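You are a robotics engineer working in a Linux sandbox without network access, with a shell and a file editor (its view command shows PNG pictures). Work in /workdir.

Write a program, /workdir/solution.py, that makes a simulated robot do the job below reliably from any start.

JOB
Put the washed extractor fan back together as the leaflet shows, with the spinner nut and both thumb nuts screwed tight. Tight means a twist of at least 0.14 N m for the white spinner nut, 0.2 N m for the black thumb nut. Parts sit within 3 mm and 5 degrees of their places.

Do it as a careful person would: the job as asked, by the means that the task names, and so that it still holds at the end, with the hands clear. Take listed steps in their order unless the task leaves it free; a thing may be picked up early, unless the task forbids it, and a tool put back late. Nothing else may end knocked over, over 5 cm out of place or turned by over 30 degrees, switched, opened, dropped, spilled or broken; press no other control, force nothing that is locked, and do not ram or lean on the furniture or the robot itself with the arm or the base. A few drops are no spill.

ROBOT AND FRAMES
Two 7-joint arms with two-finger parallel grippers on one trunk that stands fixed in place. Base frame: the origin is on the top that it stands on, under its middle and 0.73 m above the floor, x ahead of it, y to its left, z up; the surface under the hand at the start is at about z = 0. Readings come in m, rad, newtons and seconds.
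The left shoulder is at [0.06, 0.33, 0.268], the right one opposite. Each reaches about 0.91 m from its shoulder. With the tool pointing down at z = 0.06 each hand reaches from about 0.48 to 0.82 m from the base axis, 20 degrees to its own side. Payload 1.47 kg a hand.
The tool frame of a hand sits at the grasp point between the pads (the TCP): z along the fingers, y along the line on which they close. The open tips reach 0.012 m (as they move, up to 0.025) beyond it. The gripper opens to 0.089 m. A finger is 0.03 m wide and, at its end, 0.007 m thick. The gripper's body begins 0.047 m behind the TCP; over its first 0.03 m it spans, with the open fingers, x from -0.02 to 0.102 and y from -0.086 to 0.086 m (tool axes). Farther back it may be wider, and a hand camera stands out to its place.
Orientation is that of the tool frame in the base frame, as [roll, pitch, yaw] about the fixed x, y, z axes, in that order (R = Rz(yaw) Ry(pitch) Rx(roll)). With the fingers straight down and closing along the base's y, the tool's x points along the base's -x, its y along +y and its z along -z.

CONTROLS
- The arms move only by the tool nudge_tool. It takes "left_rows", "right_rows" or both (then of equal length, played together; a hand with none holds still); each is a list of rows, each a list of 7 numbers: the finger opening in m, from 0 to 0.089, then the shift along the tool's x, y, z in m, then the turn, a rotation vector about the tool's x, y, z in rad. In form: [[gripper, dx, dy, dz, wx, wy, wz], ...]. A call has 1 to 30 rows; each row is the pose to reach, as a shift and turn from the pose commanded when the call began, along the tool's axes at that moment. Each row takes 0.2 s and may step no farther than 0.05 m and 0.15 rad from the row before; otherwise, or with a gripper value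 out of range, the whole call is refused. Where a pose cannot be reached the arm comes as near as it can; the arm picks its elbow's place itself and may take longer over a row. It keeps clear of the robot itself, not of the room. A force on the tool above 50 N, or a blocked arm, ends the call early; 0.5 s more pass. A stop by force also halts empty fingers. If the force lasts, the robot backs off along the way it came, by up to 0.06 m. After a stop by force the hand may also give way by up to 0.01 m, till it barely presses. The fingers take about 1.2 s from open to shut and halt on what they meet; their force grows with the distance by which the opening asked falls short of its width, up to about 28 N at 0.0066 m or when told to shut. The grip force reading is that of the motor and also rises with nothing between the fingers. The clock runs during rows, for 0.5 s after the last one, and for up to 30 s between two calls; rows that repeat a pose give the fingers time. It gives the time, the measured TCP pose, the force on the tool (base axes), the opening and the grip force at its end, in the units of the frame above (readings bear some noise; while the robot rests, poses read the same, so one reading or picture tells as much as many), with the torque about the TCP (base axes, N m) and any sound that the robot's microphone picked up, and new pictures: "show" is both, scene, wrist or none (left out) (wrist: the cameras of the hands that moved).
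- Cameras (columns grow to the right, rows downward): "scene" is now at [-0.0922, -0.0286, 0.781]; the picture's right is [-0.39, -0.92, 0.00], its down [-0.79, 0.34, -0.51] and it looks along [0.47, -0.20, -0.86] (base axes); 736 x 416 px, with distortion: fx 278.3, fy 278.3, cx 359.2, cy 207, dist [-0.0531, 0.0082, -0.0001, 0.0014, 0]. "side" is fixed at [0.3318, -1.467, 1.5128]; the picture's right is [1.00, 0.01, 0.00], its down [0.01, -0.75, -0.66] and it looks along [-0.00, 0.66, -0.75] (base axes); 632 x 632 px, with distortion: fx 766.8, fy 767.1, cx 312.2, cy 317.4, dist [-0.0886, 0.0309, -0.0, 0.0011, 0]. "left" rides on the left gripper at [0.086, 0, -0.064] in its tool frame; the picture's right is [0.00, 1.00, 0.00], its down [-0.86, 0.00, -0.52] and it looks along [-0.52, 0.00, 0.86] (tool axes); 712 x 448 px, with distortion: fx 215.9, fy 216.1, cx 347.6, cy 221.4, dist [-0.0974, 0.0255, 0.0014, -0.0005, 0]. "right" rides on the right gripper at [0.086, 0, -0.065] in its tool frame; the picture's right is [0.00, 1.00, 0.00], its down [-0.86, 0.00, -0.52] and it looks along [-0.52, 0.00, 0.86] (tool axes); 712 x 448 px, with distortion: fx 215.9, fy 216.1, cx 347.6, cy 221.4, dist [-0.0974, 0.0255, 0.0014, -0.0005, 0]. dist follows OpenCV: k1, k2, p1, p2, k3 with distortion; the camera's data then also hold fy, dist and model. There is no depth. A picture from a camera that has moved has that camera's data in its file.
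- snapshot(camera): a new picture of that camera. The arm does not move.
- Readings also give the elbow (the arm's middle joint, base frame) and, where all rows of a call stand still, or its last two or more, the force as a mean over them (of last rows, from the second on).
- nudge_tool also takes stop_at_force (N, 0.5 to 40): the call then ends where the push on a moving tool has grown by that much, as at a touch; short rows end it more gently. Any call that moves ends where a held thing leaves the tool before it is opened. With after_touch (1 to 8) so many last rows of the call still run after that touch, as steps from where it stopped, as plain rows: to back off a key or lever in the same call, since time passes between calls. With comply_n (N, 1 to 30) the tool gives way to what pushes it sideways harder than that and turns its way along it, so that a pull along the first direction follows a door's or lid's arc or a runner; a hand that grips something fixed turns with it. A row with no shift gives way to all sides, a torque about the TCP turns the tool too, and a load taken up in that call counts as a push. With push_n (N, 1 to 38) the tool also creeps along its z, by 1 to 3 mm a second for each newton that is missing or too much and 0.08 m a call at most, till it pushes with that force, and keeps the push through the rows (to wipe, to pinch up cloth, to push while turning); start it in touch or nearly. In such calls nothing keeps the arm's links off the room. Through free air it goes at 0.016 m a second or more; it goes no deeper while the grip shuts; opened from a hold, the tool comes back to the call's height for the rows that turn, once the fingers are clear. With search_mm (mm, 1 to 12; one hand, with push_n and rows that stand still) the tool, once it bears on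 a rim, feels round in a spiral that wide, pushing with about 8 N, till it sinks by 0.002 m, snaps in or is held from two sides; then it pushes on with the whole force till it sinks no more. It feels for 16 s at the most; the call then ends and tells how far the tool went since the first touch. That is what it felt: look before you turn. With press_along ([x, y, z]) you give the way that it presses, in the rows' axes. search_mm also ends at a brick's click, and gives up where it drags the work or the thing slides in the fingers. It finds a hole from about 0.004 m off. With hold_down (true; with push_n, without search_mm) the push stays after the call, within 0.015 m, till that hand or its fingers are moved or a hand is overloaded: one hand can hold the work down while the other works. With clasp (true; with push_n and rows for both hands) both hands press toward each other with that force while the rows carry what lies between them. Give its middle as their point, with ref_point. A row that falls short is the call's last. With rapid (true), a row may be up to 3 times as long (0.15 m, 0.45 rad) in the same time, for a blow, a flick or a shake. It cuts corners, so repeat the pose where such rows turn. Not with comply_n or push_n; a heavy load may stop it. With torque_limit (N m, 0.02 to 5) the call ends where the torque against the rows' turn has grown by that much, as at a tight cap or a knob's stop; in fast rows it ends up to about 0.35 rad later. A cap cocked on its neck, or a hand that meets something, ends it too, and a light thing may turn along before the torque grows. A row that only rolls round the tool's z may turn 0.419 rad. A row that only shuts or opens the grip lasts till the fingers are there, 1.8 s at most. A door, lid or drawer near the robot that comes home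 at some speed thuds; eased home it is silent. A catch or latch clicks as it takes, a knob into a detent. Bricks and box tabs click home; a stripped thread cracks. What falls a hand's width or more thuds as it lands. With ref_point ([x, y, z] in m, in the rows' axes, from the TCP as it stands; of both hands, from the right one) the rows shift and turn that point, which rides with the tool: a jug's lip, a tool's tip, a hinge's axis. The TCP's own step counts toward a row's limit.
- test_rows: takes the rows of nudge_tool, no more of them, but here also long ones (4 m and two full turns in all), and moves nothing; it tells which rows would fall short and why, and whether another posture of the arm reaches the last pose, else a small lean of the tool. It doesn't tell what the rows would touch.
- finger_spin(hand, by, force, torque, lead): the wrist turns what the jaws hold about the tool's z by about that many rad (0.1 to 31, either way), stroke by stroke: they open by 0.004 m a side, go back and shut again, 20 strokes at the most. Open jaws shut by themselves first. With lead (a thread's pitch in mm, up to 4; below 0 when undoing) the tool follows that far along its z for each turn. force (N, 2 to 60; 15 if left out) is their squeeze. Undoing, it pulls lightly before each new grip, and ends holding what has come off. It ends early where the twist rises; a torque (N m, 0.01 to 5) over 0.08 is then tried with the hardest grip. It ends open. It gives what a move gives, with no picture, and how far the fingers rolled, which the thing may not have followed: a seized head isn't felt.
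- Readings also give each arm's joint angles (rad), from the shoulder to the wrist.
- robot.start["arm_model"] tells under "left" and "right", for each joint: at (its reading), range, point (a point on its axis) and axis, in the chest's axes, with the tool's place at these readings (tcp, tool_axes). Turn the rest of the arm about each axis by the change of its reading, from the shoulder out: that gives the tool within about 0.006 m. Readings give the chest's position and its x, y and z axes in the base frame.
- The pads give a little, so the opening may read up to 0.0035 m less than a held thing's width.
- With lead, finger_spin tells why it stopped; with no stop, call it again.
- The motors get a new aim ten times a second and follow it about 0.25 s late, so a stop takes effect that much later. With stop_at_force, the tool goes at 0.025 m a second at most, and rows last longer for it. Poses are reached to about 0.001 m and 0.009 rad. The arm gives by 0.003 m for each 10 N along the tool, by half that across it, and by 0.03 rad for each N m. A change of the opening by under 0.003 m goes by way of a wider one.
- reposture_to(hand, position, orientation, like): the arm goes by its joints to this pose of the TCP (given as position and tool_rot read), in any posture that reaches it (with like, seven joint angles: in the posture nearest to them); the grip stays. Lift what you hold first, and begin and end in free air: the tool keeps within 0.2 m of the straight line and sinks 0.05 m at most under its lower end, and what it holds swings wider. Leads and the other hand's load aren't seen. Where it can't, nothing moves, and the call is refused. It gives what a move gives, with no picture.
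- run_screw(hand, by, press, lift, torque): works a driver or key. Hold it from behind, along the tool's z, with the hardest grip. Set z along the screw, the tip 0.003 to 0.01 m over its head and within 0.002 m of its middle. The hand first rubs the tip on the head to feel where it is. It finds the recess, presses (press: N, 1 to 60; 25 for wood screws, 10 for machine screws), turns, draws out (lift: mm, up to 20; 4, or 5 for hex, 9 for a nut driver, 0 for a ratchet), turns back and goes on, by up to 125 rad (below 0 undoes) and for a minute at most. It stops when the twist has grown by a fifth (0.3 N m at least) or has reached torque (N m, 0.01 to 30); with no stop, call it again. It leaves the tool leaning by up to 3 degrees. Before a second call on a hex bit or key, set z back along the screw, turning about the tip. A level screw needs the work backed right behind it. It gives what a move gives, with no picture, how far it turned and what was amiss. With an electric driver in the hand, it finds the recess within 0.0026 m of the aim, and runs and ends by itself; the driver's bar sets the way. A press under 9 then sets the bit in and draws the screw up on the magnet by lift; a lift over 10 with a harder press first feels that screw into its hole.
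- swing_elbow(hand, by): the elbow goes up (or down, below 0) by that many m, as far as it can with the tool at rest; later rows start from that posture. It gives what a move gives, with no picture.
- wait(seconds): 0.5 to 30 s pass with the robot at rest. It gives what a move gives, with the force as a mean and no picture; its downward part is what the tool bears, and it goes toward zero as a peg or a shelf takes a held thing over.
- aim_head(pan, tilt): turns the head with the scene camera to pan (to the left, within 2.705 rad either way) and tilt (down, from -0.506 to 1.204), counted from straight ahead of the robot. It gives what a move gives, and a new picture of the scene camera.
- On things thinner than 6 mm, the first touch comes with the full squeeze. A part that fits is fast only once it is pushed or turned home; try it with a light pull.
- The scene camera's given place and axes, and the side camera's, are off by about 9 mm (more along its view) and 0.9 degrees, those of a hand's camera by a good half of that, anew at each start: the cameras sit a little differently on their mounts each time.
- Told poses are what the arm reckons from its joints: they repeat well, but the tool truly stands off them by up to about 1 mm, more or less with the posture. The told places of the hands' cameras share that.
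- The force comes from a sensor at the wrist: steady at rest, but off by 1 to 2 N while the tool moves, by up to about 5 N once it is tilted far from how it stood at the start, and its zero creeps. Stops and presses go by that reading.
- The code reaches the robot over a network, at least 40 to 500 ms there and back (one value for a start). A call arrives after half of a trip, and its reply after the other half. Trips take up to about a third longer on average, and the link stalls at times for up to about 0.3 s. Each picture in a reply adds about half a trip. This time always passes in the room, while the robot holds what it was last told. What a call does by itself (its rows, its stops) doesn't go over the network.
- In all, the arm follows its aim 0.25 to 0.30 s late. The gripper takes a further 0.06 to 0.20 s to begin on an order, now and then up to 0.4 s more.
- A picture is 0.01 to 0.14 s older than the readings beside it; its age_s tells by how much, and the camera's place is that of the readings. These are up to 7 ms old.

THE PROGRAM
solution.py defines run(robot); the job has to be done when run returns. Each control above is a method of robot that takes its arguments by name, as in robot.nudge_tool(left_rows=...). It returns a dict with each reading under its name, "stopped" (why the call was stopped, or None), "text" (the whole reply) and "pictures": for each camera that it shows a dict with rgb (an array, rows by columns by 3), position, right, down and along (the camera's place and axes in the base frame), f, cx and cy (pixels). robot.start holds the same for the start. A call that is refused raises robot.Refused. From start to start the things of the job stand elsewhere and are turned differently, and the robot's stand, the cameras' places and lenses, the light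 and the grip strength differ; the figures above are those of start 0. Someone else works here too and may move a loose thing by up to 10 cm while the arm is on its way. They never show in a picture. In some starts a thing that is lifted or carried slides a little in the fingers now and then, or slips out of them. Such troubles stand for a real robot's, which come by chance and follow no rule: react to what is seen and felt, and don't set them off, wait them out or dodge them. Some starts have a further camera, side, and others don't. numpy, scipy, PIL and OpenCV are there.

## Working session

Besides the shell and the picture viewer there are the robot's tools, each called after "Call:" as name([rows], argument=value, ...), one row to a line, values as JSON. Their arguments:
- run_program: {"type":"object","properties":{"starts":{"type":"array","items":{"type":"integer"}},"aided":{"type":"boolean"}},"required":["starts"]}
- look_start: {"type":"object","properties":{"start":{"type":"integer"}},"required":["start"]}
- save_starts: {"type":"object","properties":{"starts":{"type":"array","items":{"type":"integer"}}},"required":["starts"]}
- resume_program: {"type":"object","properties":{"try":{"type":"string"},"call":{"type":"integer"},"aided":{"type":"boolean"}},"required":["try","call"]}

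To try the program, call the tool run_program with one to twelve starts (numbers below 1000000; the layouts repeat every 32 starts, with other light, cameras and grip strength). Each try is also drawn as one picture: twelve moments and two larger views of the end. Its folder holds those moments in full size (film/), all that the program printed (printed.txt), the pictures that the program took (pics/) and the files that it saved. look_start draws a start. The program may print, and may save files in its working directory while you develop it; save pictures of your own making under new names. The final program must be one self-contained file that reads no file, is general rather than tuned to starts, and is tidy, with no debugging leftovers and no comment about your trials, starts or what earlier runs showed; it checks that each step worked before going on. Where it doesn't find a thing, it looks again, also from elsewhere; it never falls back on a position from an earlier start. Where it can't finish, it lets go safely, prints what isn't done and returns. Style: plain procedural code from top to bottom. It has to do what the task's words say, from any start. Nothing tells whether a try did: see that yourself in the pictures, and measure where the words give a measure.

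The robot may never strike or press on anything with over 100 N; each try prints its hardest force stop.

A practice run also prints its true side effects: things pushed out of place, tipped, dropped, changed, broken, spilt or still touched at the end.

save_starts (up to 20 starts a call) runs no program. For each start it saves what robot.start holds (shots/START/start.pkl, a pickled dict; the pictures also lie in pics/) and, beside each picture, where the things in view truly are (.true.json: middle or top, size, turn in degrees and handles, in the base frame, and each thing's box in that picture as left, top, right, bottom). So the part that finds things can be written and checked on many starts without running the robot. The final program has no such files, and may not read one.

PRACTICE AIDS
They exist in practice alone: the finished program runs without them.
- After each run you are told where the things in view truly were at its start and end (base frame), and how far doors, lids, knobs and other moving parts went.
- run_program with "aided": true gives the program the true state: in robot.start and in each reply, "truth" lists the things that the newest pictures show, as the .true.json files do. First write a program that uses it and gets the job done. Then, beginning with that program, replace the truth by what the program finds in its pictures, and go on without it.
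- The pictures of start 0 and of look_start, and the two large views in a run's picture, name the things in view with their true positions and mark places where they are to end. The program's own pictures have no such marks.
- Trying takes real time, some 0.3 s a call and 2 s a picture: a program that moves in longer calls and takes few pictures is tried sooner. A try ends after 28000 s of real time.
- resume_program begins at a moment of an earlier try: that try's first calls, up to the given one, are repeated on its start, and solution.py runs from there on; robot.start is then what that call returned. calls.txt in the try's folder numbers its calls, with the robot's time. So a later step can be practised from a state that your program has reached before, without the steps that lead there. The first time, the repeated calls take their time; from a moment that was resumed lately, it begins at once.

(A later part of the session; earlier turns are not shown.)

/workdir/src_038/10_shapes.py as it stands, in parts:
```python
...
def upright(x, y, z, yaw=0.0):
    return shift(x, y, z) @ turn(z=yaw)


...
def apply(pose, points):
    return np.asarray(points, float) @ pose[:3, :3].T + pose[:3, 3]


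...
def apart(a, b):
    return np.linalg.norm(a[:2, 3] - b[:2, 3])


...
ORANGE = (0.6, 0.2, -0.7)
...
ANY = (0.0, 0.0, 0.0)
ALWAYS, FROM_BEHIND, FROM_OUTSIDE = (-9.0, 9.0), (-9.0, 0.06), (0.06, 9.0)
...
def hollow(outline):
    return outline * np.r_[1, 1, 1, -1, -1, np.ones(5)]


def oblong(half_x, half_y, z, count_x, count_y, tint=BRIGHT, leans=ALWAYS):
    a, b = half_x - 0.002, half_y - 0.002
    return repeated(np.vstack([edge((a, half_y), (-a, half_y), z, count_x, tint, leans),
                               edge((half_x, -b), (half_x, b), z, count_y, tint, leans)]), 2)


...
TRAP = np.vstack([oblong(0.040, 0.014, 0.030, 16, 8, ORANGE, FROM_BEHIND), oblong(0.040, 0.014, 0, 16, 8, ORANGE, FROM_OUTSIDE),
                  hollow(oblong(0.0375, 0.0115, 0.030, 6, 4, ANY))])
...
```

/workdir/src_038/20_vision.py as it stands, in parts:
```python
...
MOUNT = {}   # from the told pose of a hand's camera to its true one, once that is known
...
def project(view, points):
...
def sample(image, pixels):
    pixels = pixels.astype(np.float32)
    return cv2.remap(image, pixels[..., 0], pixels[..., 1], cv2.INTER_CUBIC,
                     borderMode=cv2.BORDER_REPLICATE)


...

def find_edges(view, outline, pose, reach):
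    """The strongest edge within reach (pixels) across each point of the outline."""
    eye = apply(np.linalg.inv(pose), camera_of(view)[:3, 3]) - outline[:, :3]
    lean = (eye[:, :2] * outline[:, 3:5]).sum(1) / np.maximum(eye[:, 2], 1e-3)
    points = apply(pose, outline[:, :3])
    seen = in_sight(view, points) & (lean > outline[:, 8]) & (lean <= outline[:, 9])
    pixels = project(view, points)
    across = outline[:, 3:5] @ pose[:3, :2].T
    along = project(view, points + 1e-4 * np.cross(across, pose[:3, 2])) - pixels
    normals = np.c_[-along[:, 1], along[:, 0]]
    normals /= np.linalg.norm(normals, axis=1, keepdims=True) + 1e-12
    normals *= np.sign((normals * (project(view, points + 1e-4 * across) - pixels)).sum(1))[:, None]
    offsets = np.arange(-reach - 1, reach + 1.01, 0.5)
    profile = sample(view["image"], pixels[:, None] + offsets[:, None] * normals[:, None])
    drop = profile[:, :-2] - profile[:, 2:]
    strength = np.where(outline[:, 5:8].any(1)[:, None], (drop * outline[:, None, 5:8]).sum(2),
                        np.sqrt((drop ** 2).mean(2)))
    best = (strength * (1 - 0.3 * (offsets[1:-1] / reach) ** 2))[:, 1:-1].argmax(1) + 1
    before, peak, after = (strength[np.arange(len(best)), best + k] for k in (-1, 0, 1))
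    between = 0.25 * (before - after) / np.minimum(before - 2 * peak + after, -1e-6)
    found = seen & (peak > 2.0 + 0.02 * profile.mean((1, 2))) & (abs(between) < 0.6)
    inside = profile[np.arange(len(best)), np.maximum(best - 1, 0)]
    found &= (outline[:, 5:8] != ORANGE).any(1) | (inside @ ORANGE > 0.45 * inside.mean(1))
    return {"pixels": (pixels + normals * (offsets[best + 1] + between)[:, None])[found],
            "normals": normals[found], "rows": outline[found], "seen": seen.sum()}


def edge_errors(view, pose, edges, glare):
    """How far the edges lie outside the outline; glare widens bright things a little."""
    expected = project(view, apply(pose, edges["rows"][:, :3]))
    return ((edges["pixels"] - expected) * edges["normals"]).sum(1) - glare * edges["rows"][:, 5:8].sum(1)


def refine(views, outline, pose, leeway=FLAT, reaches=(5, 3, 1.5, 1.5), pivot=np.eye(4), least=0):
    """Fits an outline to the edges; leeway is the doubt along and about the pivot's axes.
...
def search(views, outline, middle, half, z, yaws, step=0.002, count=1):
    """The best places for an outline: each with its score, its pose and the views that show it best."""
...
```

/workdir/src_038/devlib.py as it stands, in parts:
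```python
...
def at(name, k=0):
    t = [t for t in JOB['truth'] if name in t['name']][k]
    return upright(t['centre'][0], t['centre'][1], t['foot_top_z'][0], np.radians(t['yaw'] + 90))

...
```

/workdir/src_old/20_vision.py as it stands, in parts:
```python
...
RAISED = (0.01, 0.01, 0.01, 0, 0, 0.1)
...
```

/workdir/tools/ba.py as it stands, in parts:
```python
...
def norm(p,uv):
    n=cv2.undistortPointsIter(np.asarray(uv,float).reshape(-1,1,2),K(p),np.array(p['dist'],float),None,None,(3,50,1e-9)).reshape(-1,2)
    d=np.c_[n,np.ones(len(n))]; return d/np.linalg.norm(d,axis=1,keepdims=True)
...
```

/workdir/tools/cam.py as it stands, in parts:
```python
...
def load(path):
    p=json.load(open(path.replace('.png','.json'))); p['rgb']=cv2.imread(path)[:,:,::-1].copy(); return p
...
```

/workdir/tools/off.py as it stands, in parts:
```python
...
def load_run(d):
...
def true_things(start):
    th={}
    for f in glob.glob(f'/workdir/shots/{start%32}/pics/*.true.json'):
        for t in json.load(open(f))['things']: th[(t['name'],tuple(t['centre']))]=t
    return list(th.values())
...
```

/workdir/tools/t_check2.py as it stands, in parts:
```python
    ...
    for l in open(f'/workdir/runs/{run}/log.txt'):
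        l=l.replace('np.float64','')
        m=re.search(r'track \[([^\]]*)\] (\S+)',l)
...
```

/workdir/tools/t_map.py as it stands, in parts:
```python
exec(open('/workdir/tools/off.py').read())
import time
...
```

View /workdir/v/a.png

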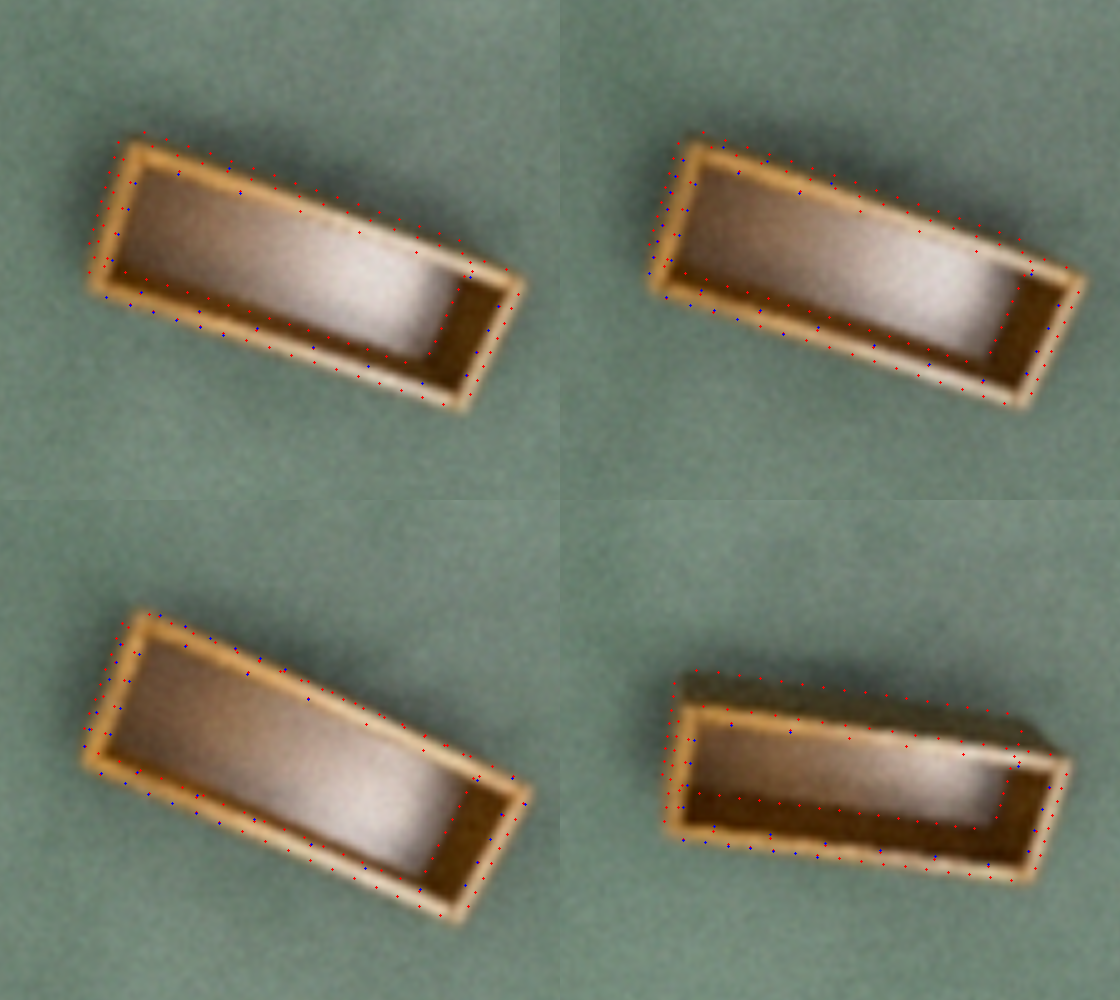

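```bash
cd /workdir && cat > /tmp/collect_trap.py <<'EOF'
exec(open('/workdir/tools/off.py').read())
import re
D=[]
for f in sorted(glob.glob('runs/0[23]*/log.txt')):
    run=f.split('/')[1]
    if int(run[:3])<27 or not os.path.exists(f'runs/{run}/views.pkl'): continue
    L=open(f).read().replace('np.float64','')
    if 'spot oil trap' not in L: continue
    try: V=load_run(run)
    except Exception as e: print(run,e); continue
    st=int(run.split('start')[1].split('_')[0]); t=[t for t in true_things(st) if 'oil' in t['name']][0]
    sp={}
    for m in re.finditer(r'v(\d+)\]\s+spot oil trap (\S+) \[([^\]]*)\] (\S+)',L): sp.setdefault(int(m[1]),[]).append((float(m[2]),np.array(m[3].split(),float),float(m[4])))
    for k,c in sp.items():
        hv=V[k+1] if re.search(rf'v{k+1}\]\s+hover',L) else None
        keep=lambda v: v and {a:b for a,b in v.items() if a!='image'}
        D.append(dict(run=run,k=k,view=keep(V[k]),hover=keep(hv),c=c,t=t))
pickle.dump(D,open('/tmp/trap.pkl','wb')); print(len(D))
EOF
python3 /tmp/collect_trap.py; cat > /tmp/t_trap2.py <<'EOF'
exec(open('/workdir/tools/off.py').read())
src=open('src/20_vision.py').read(); i=src.index('def find_edges'); j=src.index('def edge_errors')
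fe=src[i:j]
glare=fe.replace('''(inside @ ORANGE > 0.45 * inside.mean(1))''','''(inside @ ORANGE > 0.45 * inside.mean(1)) | (inside.mean(1) > 1.4 * profile[np.arange(len(best)), np.minimum(best + 4, len(offsets) - 1)].mean(1))''')
none=fe.replace('0.45 * inside','-9 * inside')
inner=hollow(oblong(0.0375, 0.0115, 0.030, 6, 4, ANY))
TOP=np.vstack([oblong(0.040, 0.014, 0.030, 16, 8, ORANGE),inner])
TOP2=np.vstack([oblong(0.040, 0.014, 0.030, 16, 8, ORANGE, FROM_BEHIND),oblong(0.040, 0.014, 0.030, 16, 8, ANY, FROM_OUTSIDE),inner])
D=pickle.load(open('/tmp/trap.pkl','rb'))
for d in D:
    for v in (d['view'],d['hover']):
        if v: v['image']=cv2.GaussianBlur(v['rgb'].astype(np.float32),(0,0),0.6)
    MOUNT['right']=d['view']['mount']; t=d['t']; out=f"{d['run'][:3]} {d['run'][9:]:>3} v{d['k']} sc {d['c'][0][0]:.2f}"
    for code,O in ((fe,TRAP),(glare,TRAP),(glare,TOP),(glare,TOP2),(none,TOP2)):
        exec(code)
        R=[refine([d['view']],O,upright(*n[:2]/1000,.002,np.radians(n[3])),RAISED) for s,n,sh in d['c']]
        p,sh=R[0]; others=max([s for q,s in R[1:] if apart(q,p)>.004],default=0)
        e=''
        if d['hover']:
            p2,s2=refine([d['view'],d['hover']],O,p,RAISED,(8,5,3,1.5,1.5)); err=(p2[:3,3]-np.r_[t['centre'][:2],t['foot_top_z'][0]])*1000
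            e=f" h{s2:.2f} {np.linalg.norm(err[:2]):.1f} {err[2]:+.1f}"
        out+=f" | {sh:.2f} o{others:.2f}{e}"
    print(out,flush=True)
EOF
python3 /tmp/t_trap2.py
```

```text
74
027  12 v30 sc 0.70 | 0.38 o0.29 | 0.54 o0.38 | 0.54 o0.38 | 0.54 o0.50 | 0.69 o0.50
027  12 v31 sc 0.32 | 0.15 o0.00 | 0.15 o0.00 | 0.15 o0.00 | 0.15 o0.00 | 0.49 o0.00
027  12 v40 sc 0.70 | 0.44 o0.25 | 0.48 o0.45 | 0.53 o0.38 | 0.65 o0.43 | 0.75 o0.46
027  12 v41 sc 0.74 | 0.49 o0.32 | 0.66 o0.50 | 0.66 o0.50 | 0.66 o0.50 | 0.76 o0.54
027  12 v50 sc 0.73 | 0.48 o0.24 | 0.54 o0.44 | 0.51 o0.50 | 0.63 o0.51 | 0.74 o0.51
027  12 v51 sc 0.70 | 0.35 o0.25 | 0.54 o0.43 | 0.47 o0.38 | 0.63 o0.44 | 0.72 o0.46
027  12 v52 sc 0.73 | 0.46 o0.34 | 0.71 o0.49 | 0.71 o0.49 | 0.71 o0.49 | 0.79 o0.57
027  12 v54 sc 0.74 | 0.47 o0.40 h0.41 0.6 +0.1 | 0.53 o0.59 h0.56 0.7 +0.4 | 0.75 o0.49 h0.71 0.7 +0.4 | 0.78 o0.49 h0.75 0.7 +0.1 | 0.81 o0.49 h0.78 0.7 +0.2
027  19 v26 sc 0.67 | 0.62 o0.37 h0.00 1.0 +6.0 | 0.68 o0.60 h0.00 0.5 -0.7 | 0.68 o0.49 h0.00 0.5 -0.7 | 0.68 o0.66 h0.00 0.5 -0.8 | 0.68 o0.66 h0.00 0.5 -0.8
027  19 v29 sc 0.73 | 0.75 o0.54 h0.75 29.9 -0.2 | 0.90 o0.54 h0.89 30.0 -0.3 | 0.90 o0.54 h0.83 30.2 -0.9 | 0.90 o0.54 h0.90 30.1 -0.5 | 0.90 o0.54 h0.90 30.1 -0.5
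028  19 v34 sc 0.67 | 0.59 o0.44 h0.46 0.8 +0.2 | 0.79 o0.51 h0.66 0.9 -0.3 | 0.79 o0.54 h0.64 0.9 -0.7 | 0.79 o0.51 h0.57 0.8 +0.2 | 0.79 o0.53 h0.57 0.8 +0.2
028   3 v28 sc 0.62 | 0.54 o0.31 h0.41 1.0 +1.0 | 0.75 o0.44 h0.69 0.9 +0.9 | 0.75 o0.46 h0.56 0.8 -0.0 | 0.75 o0.51 h0.65 0.9 +1.0 | 0.69 o0.51 h0.71 0.8 +0.9
028  32 v62 sc 0.64 | 0.85 o0.57 h0.76 32.2 -0.2 | 0.85 o0.57 h0.76 32.2 -0.2 | 0.85 o0.54 h0.70 32.8 -0.8 | 0.85 o0.57 h0.87 32.8 -0.1 | 0.85 o0.59 h0.87 32.8 -0.1
028  33 v27 sc 0.64 | 0.69 o0.40 h0.60 1.1 +0.8 | 0.96 o0.57 h0.84 1.0 +0.8 | 0.91 o0.51 h0.93 1.0 +0.6 | 0.97 o0.59 h0.87 0.8 +0.3 | 0.97 o0.60 h0.87 0.8 +0.3
028  37 v27 sc 0.54 | 0.90 o0.24 h0.82 1.0 -0.2 | 0.90 o0.43 h0.84 1.0 -0.2 | 0.93 o0.53 h0.83 0.9 -0.7 | 0.93 o0.54 h0.94 1.0 -0.5 | 0.93 o0.54 h0.94 1.0 -0.5
028  38 v25 sc 0.75 | 0.60 o0.46 h0.62 0.9 +0.2 | 0.88 o0.54 h0.85 0.9 +0.2 | 0.81 o0.54 h0.84 1.1 -0.3 | 0.90 o0.57 h0.88 1.0 -0.1 | 0.91 o0.57 h0.85 1.0 -0.1
028  39 v29 sc 0.75 | 0.72 o0.41 h0.63 1.3 +1.0 | 0.71 o0.46 h0.68 1.3 +1.1 | 0.71 o0.46 h0.63 1.3 +0.5 | 0.71 o0.46 h0.66 1.3 +0.7 | 0.69 o0.44 h0.63 1.3 +0.7
028  40 v30 sc 0.73 | 0.57 o0.43 h0.47 2.2 +1.7 | 0.76 o0.54 h0.69 2.2 +1.6 | 0.76 o0.54 h0.75 2.3 +1.6 | 0.76 o0.54 h0.75 2.3 +1.4 | 0.85 o0.59 h0.83 2.3 +1.5
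028  46 v30 sc 0.53 | 0.81 o0.51 h0.69 0.7 +0.1 | 0.88 o0.62 h0.85 0.8 +0.0 | 0.88 o0.59 h0.65 1.0 -0.5 | 0.94 o0.63 h0.88 0.9 -0.0 | 0.91 o0.63 h0.88 0.9 -0.1
028  55 v35 sc 0.50 | 0.59 o0.51 h0.46 3.3 +0.3 | 0.66 o0.59 h0.62 3.0 +0.9 | 0.66 o0.59 h0.63 2.9 +0.7 | 0.66 o0.59 h0.62 3.0 +1.0 | 0.68 o0.59 h0.65 2.9 +1.0
028  58 v29 sc 0.77 | 0.62 o0.50 h0.49 1.3 +1.9 | 0.79 o0.62 h0.72 1.4 +1.9 | 0.79 o0.62 h0.75 1.4 +1.1 | 0.79 o0.62 h0.76 1.4 +1.4 | 0.91 o0.65 h0.89 1.5 +1.4
028  63 v42 sc 0.57 | 0.62 o0.46 h0.49 0.8 +0.0 | 0.85 o0.54 h0.78 0.8 +0.1 | 0.85 o0.54 h0.71 1.4 +0.4 | 0.85 o0.54 h0.88 1.4 +0.5 | 0.85 o0.54 h0.88 1.4 +0.5
033 104 v27 sc 0.76 | 0.57 o0.43 h0.59 2.1 +0.5 | 0.88 o0.57 h0.91 2.2 +0.6 | 0.88 o0.57 h0.90 2.2 +0.0 | 0.88 o0.62 h0.88 2.2 -0.0 | 0.90 o0.65 h0.89 2.2 -0.0
033  35 v27 sc 0.60 | 0.62 o0.44 h0.49 1.4 -0.6 | 0.72 o0.57 h0.63 1.5 -0.6 | 0.72 o0.57 h0.76 1.5 -1.1 | 0.72 o0.57 h0.79 1.5 -1.0 | 0.72 o0.57 h0.79 1.5 -1.1
033  64 v29 sc 0.65 | 0.87 o0.51 h0.81 1.0 +0.0 | 0.91 o0.56 h0.85 1.0 +0.1 | 0.91 o0.60 h0.76 1.5 -1.4 | 0.91 o0.57 h0.85 1.3 -0.7 | 0.91 o0.60 h0.85 1.3 -0.7
033  69 v27 sc 0.57 | 0.76 o0.25 h0.68 1.6 +0.4 | 0.79 o0.37 h0.76 1.5 +0.5 | 0.79 o0.48 h0.81 1.4 +0.1 | 0.79 o0.49 h0.78 1.5 +0.3 | 0.79 o0.51 h0.75 1.5 +0.3
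033  71 v27 sc 0.71 | 0.81 o0.50 h0.62 0.8 +0.8 | 0.82 o0.60 h0.68 0.8 +0.6 | 0.85 o0.51 h0.81 1.0 -0.3 | 0.94 o0.68 h0.87 1.0 -0.2 | 1.00 o0.68 h0.87 0.9 -0.3
033  76 v44 sc 0.71 | 0.37 o0.33 h0.33 1.0 -1.0 | 0.60 o0.49 h0.53 0.9 -0.9 | 0.68 o0.49 h0.59 0.2 -0.9 | 0.79 o0.56 h0.76 0.4 -1.2 | 0.82 o0.56 h0.87 0.6 -1.0
033  78 v41 sc 0.56 | 0.79 o0.47 h0.59 0.4 -0.8 | 0.96 o0.54 h0.74 0.7 -0.8 | 0.84 o0.50 h0.67 0.8 -1.5 | 0.96 o0.53 h0.76 0.5 -0.5 | 0.96 o0.54 h0.78 0.4 -0.6
033  78 v45 sc 0.57 | 0.46 o0.41 h0.40 24.6 -0.4 | 0.78 o0.40 h0.71 24.5 -0.5 | 0.75 o0.50 h0.66 24.1 -0.5 | 0.79 o0.53 h0.78 24.1 -0.0 | 0.84 o0.65 h0.78 24.1 -0.0
033  82 v25 sc 0.59 | 0.65 o0.46 h0.54 0.3 +0.4 | 0.93 o0.57 h0.55 0.9 -0.1 | 0.93 o0.59 h0.57 1.0 -0.1 | 0.93 o0.60 h0.78 0.9 +0.3 | 0.93 o0.60 h0.78 0.9 +0.3
033  83 v27 sc 0.64 | 0.53 o0.43 h0.50 0.8 +0.4 | 0.84 o0.62 h0.78 0.5 +0.5 | 0.84 o0.51 h0.76 0.3 -0.2 | 0.84 o0.53 h0.78 0.4 +0.4 | 0.84 o0.53 h0.78 0.4 +0.4
033  84 v35 sc 0.60 | 0.62 o0.46 h0.57 1.5 +0.1 | 0.85 o0.60 h0.78 1.6 +0.1 | 0.85 o0.60 h0.81 1.7 -0.2 | 0.85 o0.60 h0.81 1.7 -0.0 | 0.85 o0.69 h0.82 1.6 -0.0
033  87 v27 sc 0.56 | 0.63 o0.47 h0.50 1.2 +0.4 | 0.69 o0.62 h0.62 1.1 +0.4 | 0.69 o0.62 h0.68 0.8 +0.6 | 0.69 o0.62 h0.68 0.7 +0.4 | 0.71 o0.62 h0.68 0.7 +0.4
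033  95 v25 sc 0.62 | 0.54 o0.37 h0.44 0.4 +0.8 | 0.71 o0.43 h0.74 0.5 +0.9 | 0.71 o0.43 h0.67 0.6 +0.6 | 0.71 o0.44 h0.72 0.6 +0.8 | 0.78 o0.49 h0.74 0.6 +0.8
035 101 v27 sc 0.56 | 0.75 o0.38 h0.69 1.2 +0.4 | 0.82 o0.46 h0.75 1.2 +0.4 | 0.84 o0.63 h0.84 1.1 +0.3 | 0.85 o0.63 h0.82 1.3 +0.4 | 0.91 o0.63 h0.85 1.3 +0.3
035 102 v27 sc 0.76 | 0.63 o0.50 h0.53 1.5 -0.3 | 0.79 o0.51 h0.69 1.5 -0.4 | 0.79 o0.51 h0.74 1.2 -0.6 | 0.79 o0.51 h0.78 1.3 -0.7 | 0.87 o0.54 h0.75 1.3 -0.7
035 113 v41 sc 0.79 | 0.59 o0.31 h0.56 1.3 +0.2 | 0.76 o0.38 h0.76 1.3 +0.2 | 0.99 o0.53 h0.78 1.3 +0.1 | 1.00 o0.47 h0.86 1.2 -0.1 | 1.00 o0.47 h0.88 1.2 -0.1
035 115 v27 sc 0.67 | 0.53 o0.38 | 0.54 o0.49 | 0.54 o0.49 | 0.54 o0.49 | 0.62 o0.50
035 115 v28 sc 0.61 | 0.57 o0.40 | 0.60 o0.49 | 0.47 o0.41 | 0.65 o0.53 | 0.75 o0.51
035 115 v37 sc 0.66 | 0.53 o0.37 | 0.51 o0.41 | 0.51 o0.44 | 0.51 o0.43 | 0.60 o0.50
035 115 v38 sc 0.56 | 0.56 o0.34 h0.41 0.6 +0.1 | 0.84 o0.50 h0.75 0.8 -0.1 | 0.65 o0.46 h0.60 0.7 -0.3 | 0.81 o0.49 h0.78 0.7 -0.2 | 0.84 o0.51 h0.87 0.7 -0.2
035 116 v62 sc 0.49 | 0.59 o0.41 h0.54 1.0 -1.5 | 0.63 o0.57 h0.59 1.0 -1.2 | 0.63 o0.57 h0.37 0.5 -0.6 | 0.63 o0.57 h0.38 0.5 -0.8 | 0.69 o0.63 h0.51 0.8 +0.0
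035 122 v31 sc 0.79 | 0.76 o0.51 h0.47 1.0 -0.1 | 0.93 o0.54 h0.74 1.1 +0.0 | 0.93 o0.54 h0.72 1.0 -0.6 | 0.93 o0.54 h0.74 1.0 -0.6 | 0.96 o0.57 h0.75 1.0 -0.6
035  61 v43 sc 0.74 | 0.63 o0.50 h0.60 1.2 +0.7 | 0.75 o0.54 h0.79 1.2 +0.7 | 0.84 o0.49 h0.81 1.3 +0.7 | 0.84 o0.62 h0.87 1.2 +0.8 | 0.85 o0.68 h0.83 1.2 +0.8
035  71 v25 sc 0.75 | 0.71 o0.50 h0.68 0.8 +0.5 | 0.87 o0.65 h0.78 0.8 +0.3 | 0.79 o0.57 h0.81 1.0 -0.5 | 0.93 o0.63 h0.88 1.0 -0.3 | 0.99 o0.63 h0.88 1.0 -0.3
035  72 v27 sc 0.74 | 0.60 o0.44 h0.49 0.5 +0.1 | 0.93 o0.59 h0.92 0.7 +0.4 | 0.93 o0.59 h0.90 0.8 +0.2 | 0.93 o0.62 h0.88 0.9 +0.0 | 0.93 o0.68 h0.88 0.9 +0.0
035  76 v41 sc 0.72 | 0.37 o0.28 | 0.55 o0.51 | 0.75 o0.53 | 0.85 o0.59 | 0.87 o0.59
035  76 v50 sc 0.72 | 0.38 o0.31 | 0.63 o0.53 | 0.68 o0.53 | 0.74 o0.53 | 0.82 o0.59
035  76 v51 sc 0.72 | 0.56 o0.38 h0.46 1.1 -0.1 | 0.79 o0.62 h0.76 1.1 -0.2 | 0.79 o0.62 h0.78 0.2 -0.3 | 0.79 o0.62 h0.85 0.3 -0.6 | 0.84 o0.62 h0.85 0.3 -0.6
035  78 v32 sc 0.60 | 0.66 o0.49 h0.53 0.7 +0.2 | 0.74 o0.56 h0.63 0.7 +0.2 | 0.74 o0.56 h0.62 1.0 +0.1 | 0.74 o0.56 h0.69 0.9 -0.2 | 0.71 o0.63 h0.66 1.0 -0.1
035  82 v25 sc 0.60 | 0.60 o0.35 h0.57 0.7 +0.3 | 0.90 o0.60 h0.71 0.5 +0.4 | 0.90 o0.57 h0.82 0.5 +0.1 | 0.90 o0.60 h0.82 0.5 +0.0 | 0.90 o0.60 h0.82 0.5 +0.0
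038 113 v29 sc 0.78 | 0.57 o0.32 h0.54 1.3 +0.2 | 0.75 o0.40 h0.75 1.1 +0.2 | 0.97 o0.38 h0.88 1.2 +0.2 | 0.99 o0.44 h0.90 1.1 +0.1 | 0.99 o0.49 h0.92 1.0 +0.1
038 115 v27 sc 0.66 | 0.50 o0.38 | 0.65 o0.48 | 0.65 o0.47 | 0.65 o0.47 | 0.65 o0.52
038 115 v28 sc 0.60 | 0.57 o0.37 h0.51 0.9 -0.1 | 0.76 o0.52 h0.76 0.8 -0.1 | 0.62 o0.47 h0.63 1.0 -0.6 | 0.79 o0.56 h0.78 1.0 -0.3 | 0.76 o0.56 h0.81 1.0 -0.2
038 116 v27 sc 0.52 | 0.59 o0.46 h0.54 0.8 +0.1 | 0.65 o0.62 h0.62 0.8 +0.2 | 0.65 o0.62 h0.65 0.8 +0.1 | 0.65 o0.62 h0.66 0.9 -0.2 | 0.66 o0.65 h0.68 0.9 -0.2
038 129 v56 sc 0.67 | 0.54 o0.38 h0.54 1.4 -0.2 | 0.78 o0.50 h0.80 1.4 -0.3 | 0.74 o0.38 h0.62 1.5 -0.7 | 0.85 o0.56 h0.74 1.6 -0.9 | 0.87 o0.59 h0.76 1.6 -0.8
038 134 v25 sc 0.76 | 0.68 o0.47 h0.60 2.0 +0.4 | 0.88 o0.56 h0.88 1.9 +0.5 | 0.88 o0.56 h0.81 1.8 +0.3 | 0.88 o0.56 h0.88 1.8 +0.1 | 0.85 o0.59 h0.84 1.7 +0.2
038 135 v33 sc 0.73 | 0.46 o0.34 | 0.69 o0.55 | 0.75 o0.54 | 0.93 o0.65 | 1.00 o0.66
038 135 v42 sc 0.71 | 0.57 o0.40 h0.47 1.0 +0.8 | 0.74 o0.54 h0.71 1.0 +0.6 | 0.74 o0.54 h0.71 1.2 +0.3 | 0.88 o0.62 h0.87 1.1 +0.4 | 0.96 o0.62 h0.89 1.1 +0.4
038 151 v29 sc 0.57 | 0.56 o0.38 | 0.93 o0.60 | 0.93 o0.60 | 0.93 o0.60 | 0.93 o0.69
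038 151 v30 sc 0.50 | 0.44 o0.32 | 0.69 o0.49 | 0.75 o0.49 | 0.69 o0.49 | 0.76 o0.66
038 151 v39 sc 0.55 | 0.57 o0.41 h0.57 1.4 +0.5 | 0.94 o0.63 h0.88 1.4 +0.5 | 0.94 o0.63 h0.86 1.3 +0.2 | 0.94 o0.63 h0.94 1.4 +0.1 | 0.94 o0.69 h0.92 1.4 +0.1
038 154 v31 sc 0.76 | 0.71 o0.53 h0.68 1.4 +0.4 | 0.87 o0.65 h0.82 1.6 +0.4 | 0.87 o0.65 h0.88 1.6 +0.2 | 0.87 o0.65 h0.87 1.6 +0.3 | 0.94 o0.66 h0.94 1.6 +0.3
038 159 v25 sc 0.62 | 0.60 o0.43 h0.53 1.2 +0.1 | 0.93 o0.56 h0.88 1.0 +0.2 | 0.93 o0.56 h0.80 0.7 -0.5 | 0.93 o0.56 h0.92 0.8 -0.0 | 0.93 o0.56 h0.92 0.8 -0.1
038  61 v29 sc 0.74 | 0.66 o0.50 h0.57 1.3 +0.2 | 0.82 o0.54 h0.64 1.3 -0.3 | 0.82 o0.49 h0.84 1.4 +0.2 | 0.88 o0.60 h0.84 1.3 +0.6 | 0.91 o0.62 h0.84 1.3 +0.6
038  76 v27 sc 0.69 | 0.35 o0.31 | 0.63 o0.46 | 0.72 o0.47 | 0.78 o0.49 | 0.84 o0.53
038  76 v36 sc 0.72 | 0.32 o0.37 | 0.63 o0.43 | 0.76 o0.46 | 0.81 o0.51 | 0.84 o0.53
038  76 v37 sc 0.73 | 0.49 o0.40 | 0.79 o0.57 | 0.79 o0.57 | 0.79 o0.57 | 0.81 o0.60
038  76 v38 sc 0.69 | 0.46 o0.28 | 0.43 o0.28 | 0.63 o0.32 | 0.54 o0.31 | 0.76 o0.35
038  76 v47 sc 0.69 | 0.35 o0.28 | 0.53 o0.34 | 0.72 o0.47 | 0.74 o0.51 | 0.82 o0.54
038  76 v48 sc 0.68 | 0.35 o0.25 | 0.47 o0.29 | 0.75 o0.41 | 0.69 o0.46 | 0.78 o0.46
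038  76 v49 sc 0.72 | 0.35 o0.44 | 0.57 o0.56 | 0.68 o0.51 | 0.78 o0.57 | 0.79 o0.60
038  78 v27 sc 0.61 | 0.56 o0.47 h0.47 1.1 -1.3 | 0.60 o0.59 h0.47 1.1 -1.5 | 0.60 o0.59 h0.47 0.7 -0.3 | 0.60 o0.59 h0.46 0.7 -0.4 | 0.60 o0.59 h0.46 0.7 -0.3
```

```bash
cd /workdir && cat > /tmp/t_trap3.py <<'EOF'
exec(open('/workdir/tools/off.py').read())
src=open('src/20_vision.py').read(); i=src.index('def find_edges'); j=src.index('def edge_errors')
exec(src[i:j].replace('0.45 * inside','-9 * inside'))
inner=hollow(oblong(0.0375, 0.0115, 0.030, 6, 4, ANY))
O=np.vstack([oblong(0.040, 0.014, 0.030, 16, 8, ORANGE, FROM_BEHIND),oblong(0.040, 0.014, 0.030, 16, 8, ANY, FROM_OUTSIDE),inner])
D=pickle.load(open('/tmp/trap.pkl','rb')); T=[];F=[]
for d in D:
    v=d['view']; v['image']=cv2.GaussianBlur(v['rgb'].astype(np.float32),(0,0),0.6); MOUNT['right']=v['mount']
    for n,(s,q,sh) in enumerate(d['c']):
        p,sh=refine([v],O,upright(*q[:2]/1000,.002,np.radians(q[3])),RAISED)
        c=sample(v['image'],project(v,apply(p,oblong(.0388,.0128,.03,16,6)[:,:3]))[None])[0]
        r=np.percentile(c@ORANGE/c.mean(1),[50,75,90])
        if n==0 and s>.48: T.append([s,sh,*r])
        elif np.hypot(*(q[:2]-d['c'][0][1][:2]))>65 or d['c'][0][0]<.48: F.append([s,sh,*r])
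T,F=np.array(T),np.array(F)
print(len(T),np.percentile(T,[0,5,50],axis=0).round(2)); print(len(F),np.percentile(F,[50,95,100],axis=0).round(2)); print(F[F[:,1]>.5].round(2))
EOF
python3 /tmp/t_trap3.py; cat > tools/t_margin.py <<'EOF'
import re,glob,sys,collections,numpy as np
np.set_printoptions(suppress=True,linewidth=200)
S=collections.defaultdict(list)
for f in sorted(glob.glob(f'/workdir/runs/{sys.argv[1]}_start*/log.txt')):
    name=None; spots=[]; run=f.split('/')[3]
    for l in open(f):
        l=l.replace('np.float64','')
        m=re.search(r'INSTALL (.*?) \d',l)
        if m: name=m[1]
        m=re.search(r'v(\d+)\]\s+spot \D*? (\S+) \[([^\]]*)\] (\S+) (\S+)',l)
        if m: spots.append((int(m[1]),float(m[2]),float(m[4]),float(m[5])))
        m=re.search(r'v(\d+)\]\s+hover \[[^\]]*\] (\S+)',l)
        if m:
            c=[s for s in spots if s[0]==int(m[1])-1 and s[2]>=s[3]]
            if c:
                b=max(c,key=lambda s:s[1]+s[2]); S[name,'score'].append(b[1]); S[name,'spot share'].append(b[2]); S[name,'spot margin'].append(b[2]-b[3])
            S[name,'hover'].append(float(m[2])); S[name,'looks'].append(len({s[0] for s in spots})); spots=[]
        m=re.search(r'in hand \[[^\]]*\] (\S+)( step (\S+))?',l)
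        if m: S[name,'in hand'].append(float(m[3] or m[1]))
        m=re.search(r'track \[[^\]]*\] (\S+)',l)
        if m: S[name,'track'].append(float(m[1]))
        m=re.search(r'check .*?(\[\(\(.*\)\)\]) truth',l)
        if m: S[name,'check'].append(max(s for h,s in eval(m[1])))
        m=re.search(r'likely (\D*?) \[\(\((\S+)\)',l)
        if m and not spots: S[name,'likely'].append(float(m[2]))
for k in sorted(S):
    a=np.sort(S[k]); print(*k,len(a),'low',a[:8].round(2),'median',round(np.median(a),2),'high',a[-3:].round(2))
EOF
python3 tools/t_margin.py '03[358]'
```

```text
73 [[0.49 0.6  0.34 0.47 0.59]
 [0.53 0.66 0.35 0.53 0.62]
 [0.68 0.84 0.54 0.67 0.71]]
250 [[0.42 0.43 0.34 0.39 0.41]
 [0.47 0.53 0.41 0.45 0.48]
 [0.5  0.66 0.49 0.54 0.69]]
[[0.4  0.51 0.28 0.41 0.42]
 [0.47 0.6  0.39 0.42 0.47]
 [0.42 0.66 0.36 0.41 0.43]
 [0.42 0.53 0.21 0.33 0.37]
 [0.37 0.51 0.19 0.22 0.28]
 [0.36 0.51 0.18 0.2  0.3 ]
 [0.33 0.59 0.37 0.41 0.69]
 [0.5  0.54 0.27 0.39 0.43]
 [0.44 0.54 0.29 0.41 0.47]
 [0.4  0.51 0.26 0.33 0.45]
 [0.44 0.54 0.4  0.4  0.41]
 [0.41 0.53 0.39 0.4  0.41]
 [0.42 0.53 0.38 0.4  0.41]
 [0.44 0.56 0.37 0.41 0.42]
 [0.39 0.53 0.2  0.3  0.36]
 [0.46 0.51 0.25 0.28 0.41]
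 [0.48 0.53 0.24 0.34 0.41]
 [0.39 0.54 0.27 0.33 0.35]
 [0.38 0.54 0.16 0.24 0.3 ]
 [0.3  0.54 0.44 0.48 0.48]
 [0.43 0.51 0.32 0.32 0.34]
 [0.38 0.51 0.32 0.35 0.36]
 [0.44 0.51 0.32 0.33 0.35]
 [0.42 0.51 0.39 0.4  0.42]
 [0.43 0.53 0.44 0.45 0.46]
 [0.41 0.51 0.43 0.44 0.45]
 [0.44 0.55 0.41 0.48 0.5 ]
 [0.42 0.58 0.45 0.53 0.56]
 [0.39 0.52 0.32 0.33 0.33]
 [0.43 0.51 0.33 0.35 0.35]
 [0.47 0.51 0.38 0.41 0.43]]
clamp bar check 73 low [0.56 0.59 0.61 0.62 0.63 0.64 0.64 0.64] median 0.71 high [0.8  0.81 0.82]
clamp bar hover 72 low [0.57 0.65 0.8  0.86 0.86 0.87 0.88 0.88] median 0.96 high [1. 1. 1.]
clamp bar in hand 74 low [0.44 0.52 0.52 0.54 0.64 0.64 0.64 0.64] median 0.74 high [0.85 0.88 0.92]
clamp bar likely 72 low [1.13 1.16 1.16 1.17 1.17 1.17 1.2  1.21] median 1.29 high [1.32 1.32 1.33]
clamp bar looks 72 low [1 1 1 1 1 1 1 1] median 1.0 high [1 1 1]
clamp bar score 72 low [0.84 0.85 0.85 0.85 0.85 0.85 0.86 0.86] median 0.87 high [0.89 0.89 0.89]
clamp bar spot margin 72 low [0.35 0.39 0.4  0.41 0.41 0.41 0.41 0.43] median 0.45 high [0.45 0.45 0.45]
clamp bar spot share 72 low [0.9  0.94 0.95 0.96 0.96 0.96 0.96 0.98] median 1.0 high [1. 1. 1.]
clamp bar track 147 low [0.49 0.49 0.56 0.56 0.59 0.6  0.61 0.61] median 0.7 high [0.8  0.81 0.81]
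collar check 32 low [0.33 0.42 0.44 0.47 0.47 0.47 0.47 0.47] median 0.53 high [0.64 0.64 0.64]
collar hover 42 low [0.   0.   0.57 0.58 0.61 0.61 0.69 0.72] median 0.8 high [0.92 0.92 0.94]
collar in hand 32 low [0.5  0.52 0.52 0.52 0.54 0.54 0.57 0.58] median 0.65 high [0.79 0.79 0.85]
collar likely 36 low [1.02 1.06 1.12 1.12 1.13 1.14 1.14 1.15] median 1.2 high [1.27 1.27 1.28]
collar looks 42 low [1 1 1 1 1 1 1 1] median 1.0 high [3 3 3]
collar score 42 low [0.6  0.61 0.61 0.61 0.61 0.62 0.63 0.63] median 0.75 high [0.79 0.79 0.8 ]
collar spot margin 42 low [0.21 0.23 0.23 0.25 0.25 0.28 0.28 0.31] median 0.4 high [0.45 0.45 0.45]
collar spot share 42 low [0.78 0.78 0.8  0.81 0.83 0.83 0.86 0.86] median 0.96 high [1. 1. 1.]
collar track 64 low [0.68 0.72 0.77 0.8  0.81 0.82 0.83 0.83] median 0.87 high [0.93 0.93 0.93]
oil trap check 35 low [0.35 0.38 0.4  0.43 0.44 0.49 0.5  0.5 ] median 0.57 high [0.87 0.94 0.98]
oil trap hover 36 low [0.43 0.46 0.47 0.49 0.49 0.49 0.5  0.52] median 0.56 high [0.8  0.85 0.91]
oil trap in hand 39 low [0.48 0.48 0.48 0.52 0.52 0.52 0.52 0.52] median 0.62 high [0.79 0.79 0.86]
oil trap likely 34 low [0.59 0.74 0.74 0.75 0.76 0.77 0.81 0.81] median 0.88 high [1.01 1.03 1.05]
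oil trap looks 36 low [1 1 1 1 1 1 1 1] median 1.0 high [21 21 22]
oil trap score 36 low [0.49 0.52 0.55 0.56 0.56 0.56 0.56 0.57] median 0.63 high [0.78 0.79 0.79]
oil trap spot margin 36 low [0.01 0.01 0.01 0.01 0.01 0.02 0.02 0.02] median 0.11 high [0.38 0.41 0.45]
oil trap spot share 36 low [0.56 0.56 0.56 0.56 0.56 0.57 0.57 0.57] median 0.66 high [0.93 0.96 1.  ]
oil trap track 74 low [0.56 0.59 0.61 0.62 0.63 0.65 0.7  0.7 ] median 0.9 high [0.99 0.99 1.  ]
panel check 36 low [0.8  0.8  0.8  0.8  0.81 0.81 0.82 0.82] median 0.83 high [0.87 0.87 0.87]
panel hover 38 low [0.54 0.54 0.6  0.66 0.67 0.67 0.68 0.69] median 0.76 high [0.81 0.82 0.83]
panel in hand 36 low [0.47 0.67 0.7  0.71 0.72 0.72 0.72 0.72] median 0.74 high [0.79 0.8  0.81]
panel likely 35 low [1.11 1.16 1.18 1.18 1.18 1.2  1.21 1.21] median 1.26 high [1.29 1.29 1.3 ]
panel looks 38 low [1 1 1 1 1 1 1 1] median 1.0 high [1 1 8]
panel score 38 low [0.69 0.72 0.73 0.75 0.76 0.76 0.76 0.77] median 0.78 high [0.81 0.82 0.83]
panel spot margin 38 low [0.13 0.16 0.25 0.25 0.27 0.28 0.28 0.28] median 0.3 high [0.32 0.33 0.33]
panel spot share 38 low [0.68 0.71 0.8  0.8  0.82 0.83 0.83 0.83] median 0.85 high [0.87 0.88 0.88]
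panel track 36 low [0.86 0.9  0.91 0.91 0.93 0.93 0.95 0.96] median 0.98 high [0.98 0.98 0.98]
propeller check 36 low [0.17 0.21 0.42 0.44 0.46 0.48 0.48 0.48] median 0.55 high [0.67 0.71 0.79]
propeller hover 38 low [0.04 0.77 0.77 0.77 0.79 0.79 0.79 0.79] median 0.85 high [0.92 0.92 0.94]
propeller in hand 36 low [0.6  0.68 0.71 0.72 0.73 0.74 0.75 0.75] median 0.81 high [0.88 0.93 0.98]
propeller likely 32 low [1.17 1.17 1.18 1.2  1.2  1.2  1.2  1.2 ] median 1.23 high [1.25 1.27 1.28]
propeller looks 38 low [1 1 1 1 1 1 1 1] median 1.0 high [21 21 21]
propeller score 38 low [0.75 0.78 0.79 0.8  0.8  0.8  0.8  0.81] median 0.81 high [0.82 0.82 0.83]
propeller spot margin 38 low [0.3  0.33 0.35 0.35 0.35 0.35 0.37 0.37] median 0.4 high [0.43 0.45 0.45]
propeller spot share 38 low [0.85 0.88 0.9  0.9  0.9  0.9  0.92 0.92] median 0.95 high [0.98 1.   1.  ]
propeller track 72 low [0.7  0.71 0.72 0.72 0.74 0.74 0.75 0.75] median 0.83 high [0.92 0.92 0.93]
slat check 336 low [0.44 0.49 0.51 0.51 0.51 0.53 0.54 0.54] median 0.89 high [1. 1. 1.]
slat hover 261 low [0.4  0.4  0.42 0.43 0.5  0.63 0.65 0.71] median 0.93 high [1. 1. 1.]
slat in hand 281 low [0.04 0.08 0.09 0.1  0.1  0.1  0.1  0.1 ] median 0.13 high [0.16 0.16 0.17]
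slat likely 245 low [1.12 1.12 1.14 1.15 1.15 1.16 1.16 1.16] median 1.21 high [1.24 1.24 1.24]
slat looks 261 low [1 1 1 1 1 1 1 1] median 1.0 high [5 6 7]
slat score 261 low [0.22 0.22 0.25 0.35 0.4  0.41 0.41 0.41] median 0.74 high [0.76 0.77 0.78]
slat spot margin 261 low [0.07 0.11 0.32 0.34 0.34 0.34 0.34 0.34] median 0.38 high [0.5  0.52 0.52]
slat spot share 261 low [0.69 0.73 0.83 0.9  0.9  0.92 0.92 0.94] median 1.0 high [1. 1. 1.]
slat track 624 low [0.33 0.34 0.36 0.36 0.38 0.38 0.4  0.41] median 0.63 high [0.83 0.83 0.86]
spinner nut check 33 low [0.39 0.44 0.5  0.54 0.62 0.63 0.7  0.76] median 0.79 high [0.87 0.88 0.9 ]
spinner nut hover 54 low [0.   0.   0.   0.02 0.12 0.12 0.51 0.51] median 0.73 high [0.83 0.83 0.9 ]
spinner nut in hand 33 low [0.39 0.47 0.54 0.55 0.56 0.56 0.56 0.56] median 0.61 high [0.66 0.67 0.68]
spinner nut likely 36 low [1.23 1.23 1.24 1.25 1.25 1.25 1.26 1.26] median 1.28 high [1.32 1.32 1.34]
spinner nut looks 54 low [1 1 1 1 1 1 1 1] median 1.0 high [1 1 6]
spinner nut score 54 low [0.8  0.82 0.82 0.83 0.83 0.83 0.83 0.84] median 0.86 high [0.87 0.87 0.88]
spinner nut spot margin 54 low [0.25 0.29 0.31 0.33 0.33 0.34 0.36 0.36] median 0.42 high [0.45 0.45 0.45]
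spinner nut spot share 54 low [0.8  0.84 0.86 0.88 0.88 0.89 0.91 0.91] median 0.97 high [1. 1. 1.]
spinner nut track 66 low [0.69 0.71 0.75 0.76 0.76 0.76 0.81 0.83] median 0.9 high [0.97 0.98 0.98]
thumb nut check 70 low [0.17 0.19 0.19 0.22 0.22 0.22 0.22 0.22] median 0.44 high [0.58 0.58 0.58]
thumb nut hover 85 low [0.11 0.5  0.53 0.53 0.56 0.56 0.57 0.57] median 0.67 high [0.75 0.75 0.78]
thumb nut in hand 72 low [0.41 0.45 0.45 0.45 0.48 0.48 0.48 0.5 ] median 0.58 high [0.69 0.69 0.71]
thumb nut likely 65 low [0.94 0.97 1.   1.04 1.04 1.04 1.05 1.05] median 1.09 high [1.13 1.14 1.17]
thumb nut looks 85 low [1 1 1 1 1 1 1 1] median 1.0 high [ 3  4 21]
thumb nut score 85 low [0.32 0.32 0.33 0.61 0.62 0.62 0.62 0.64] median 0.73 high [0.78 0.78 0.78]
thumb nut spot margin 85 low [0.06 0.09 0.09 0.11 0.12 0.12 0.12 0.13] median 0.28 high [0.42 0.42 0.42]
thumb nut spot share 85 low [0.61 0.64 0.64 0.66 0.67 0.67 0.67 0.69] median 0.83 high [0.97 0.97 0.97]
thumb nut track 142 low [0.08 0.57 0.57 0.58 0.59 0.59 0.59 0.59] median 0.68 high [0.78 0.78 0.82]
```

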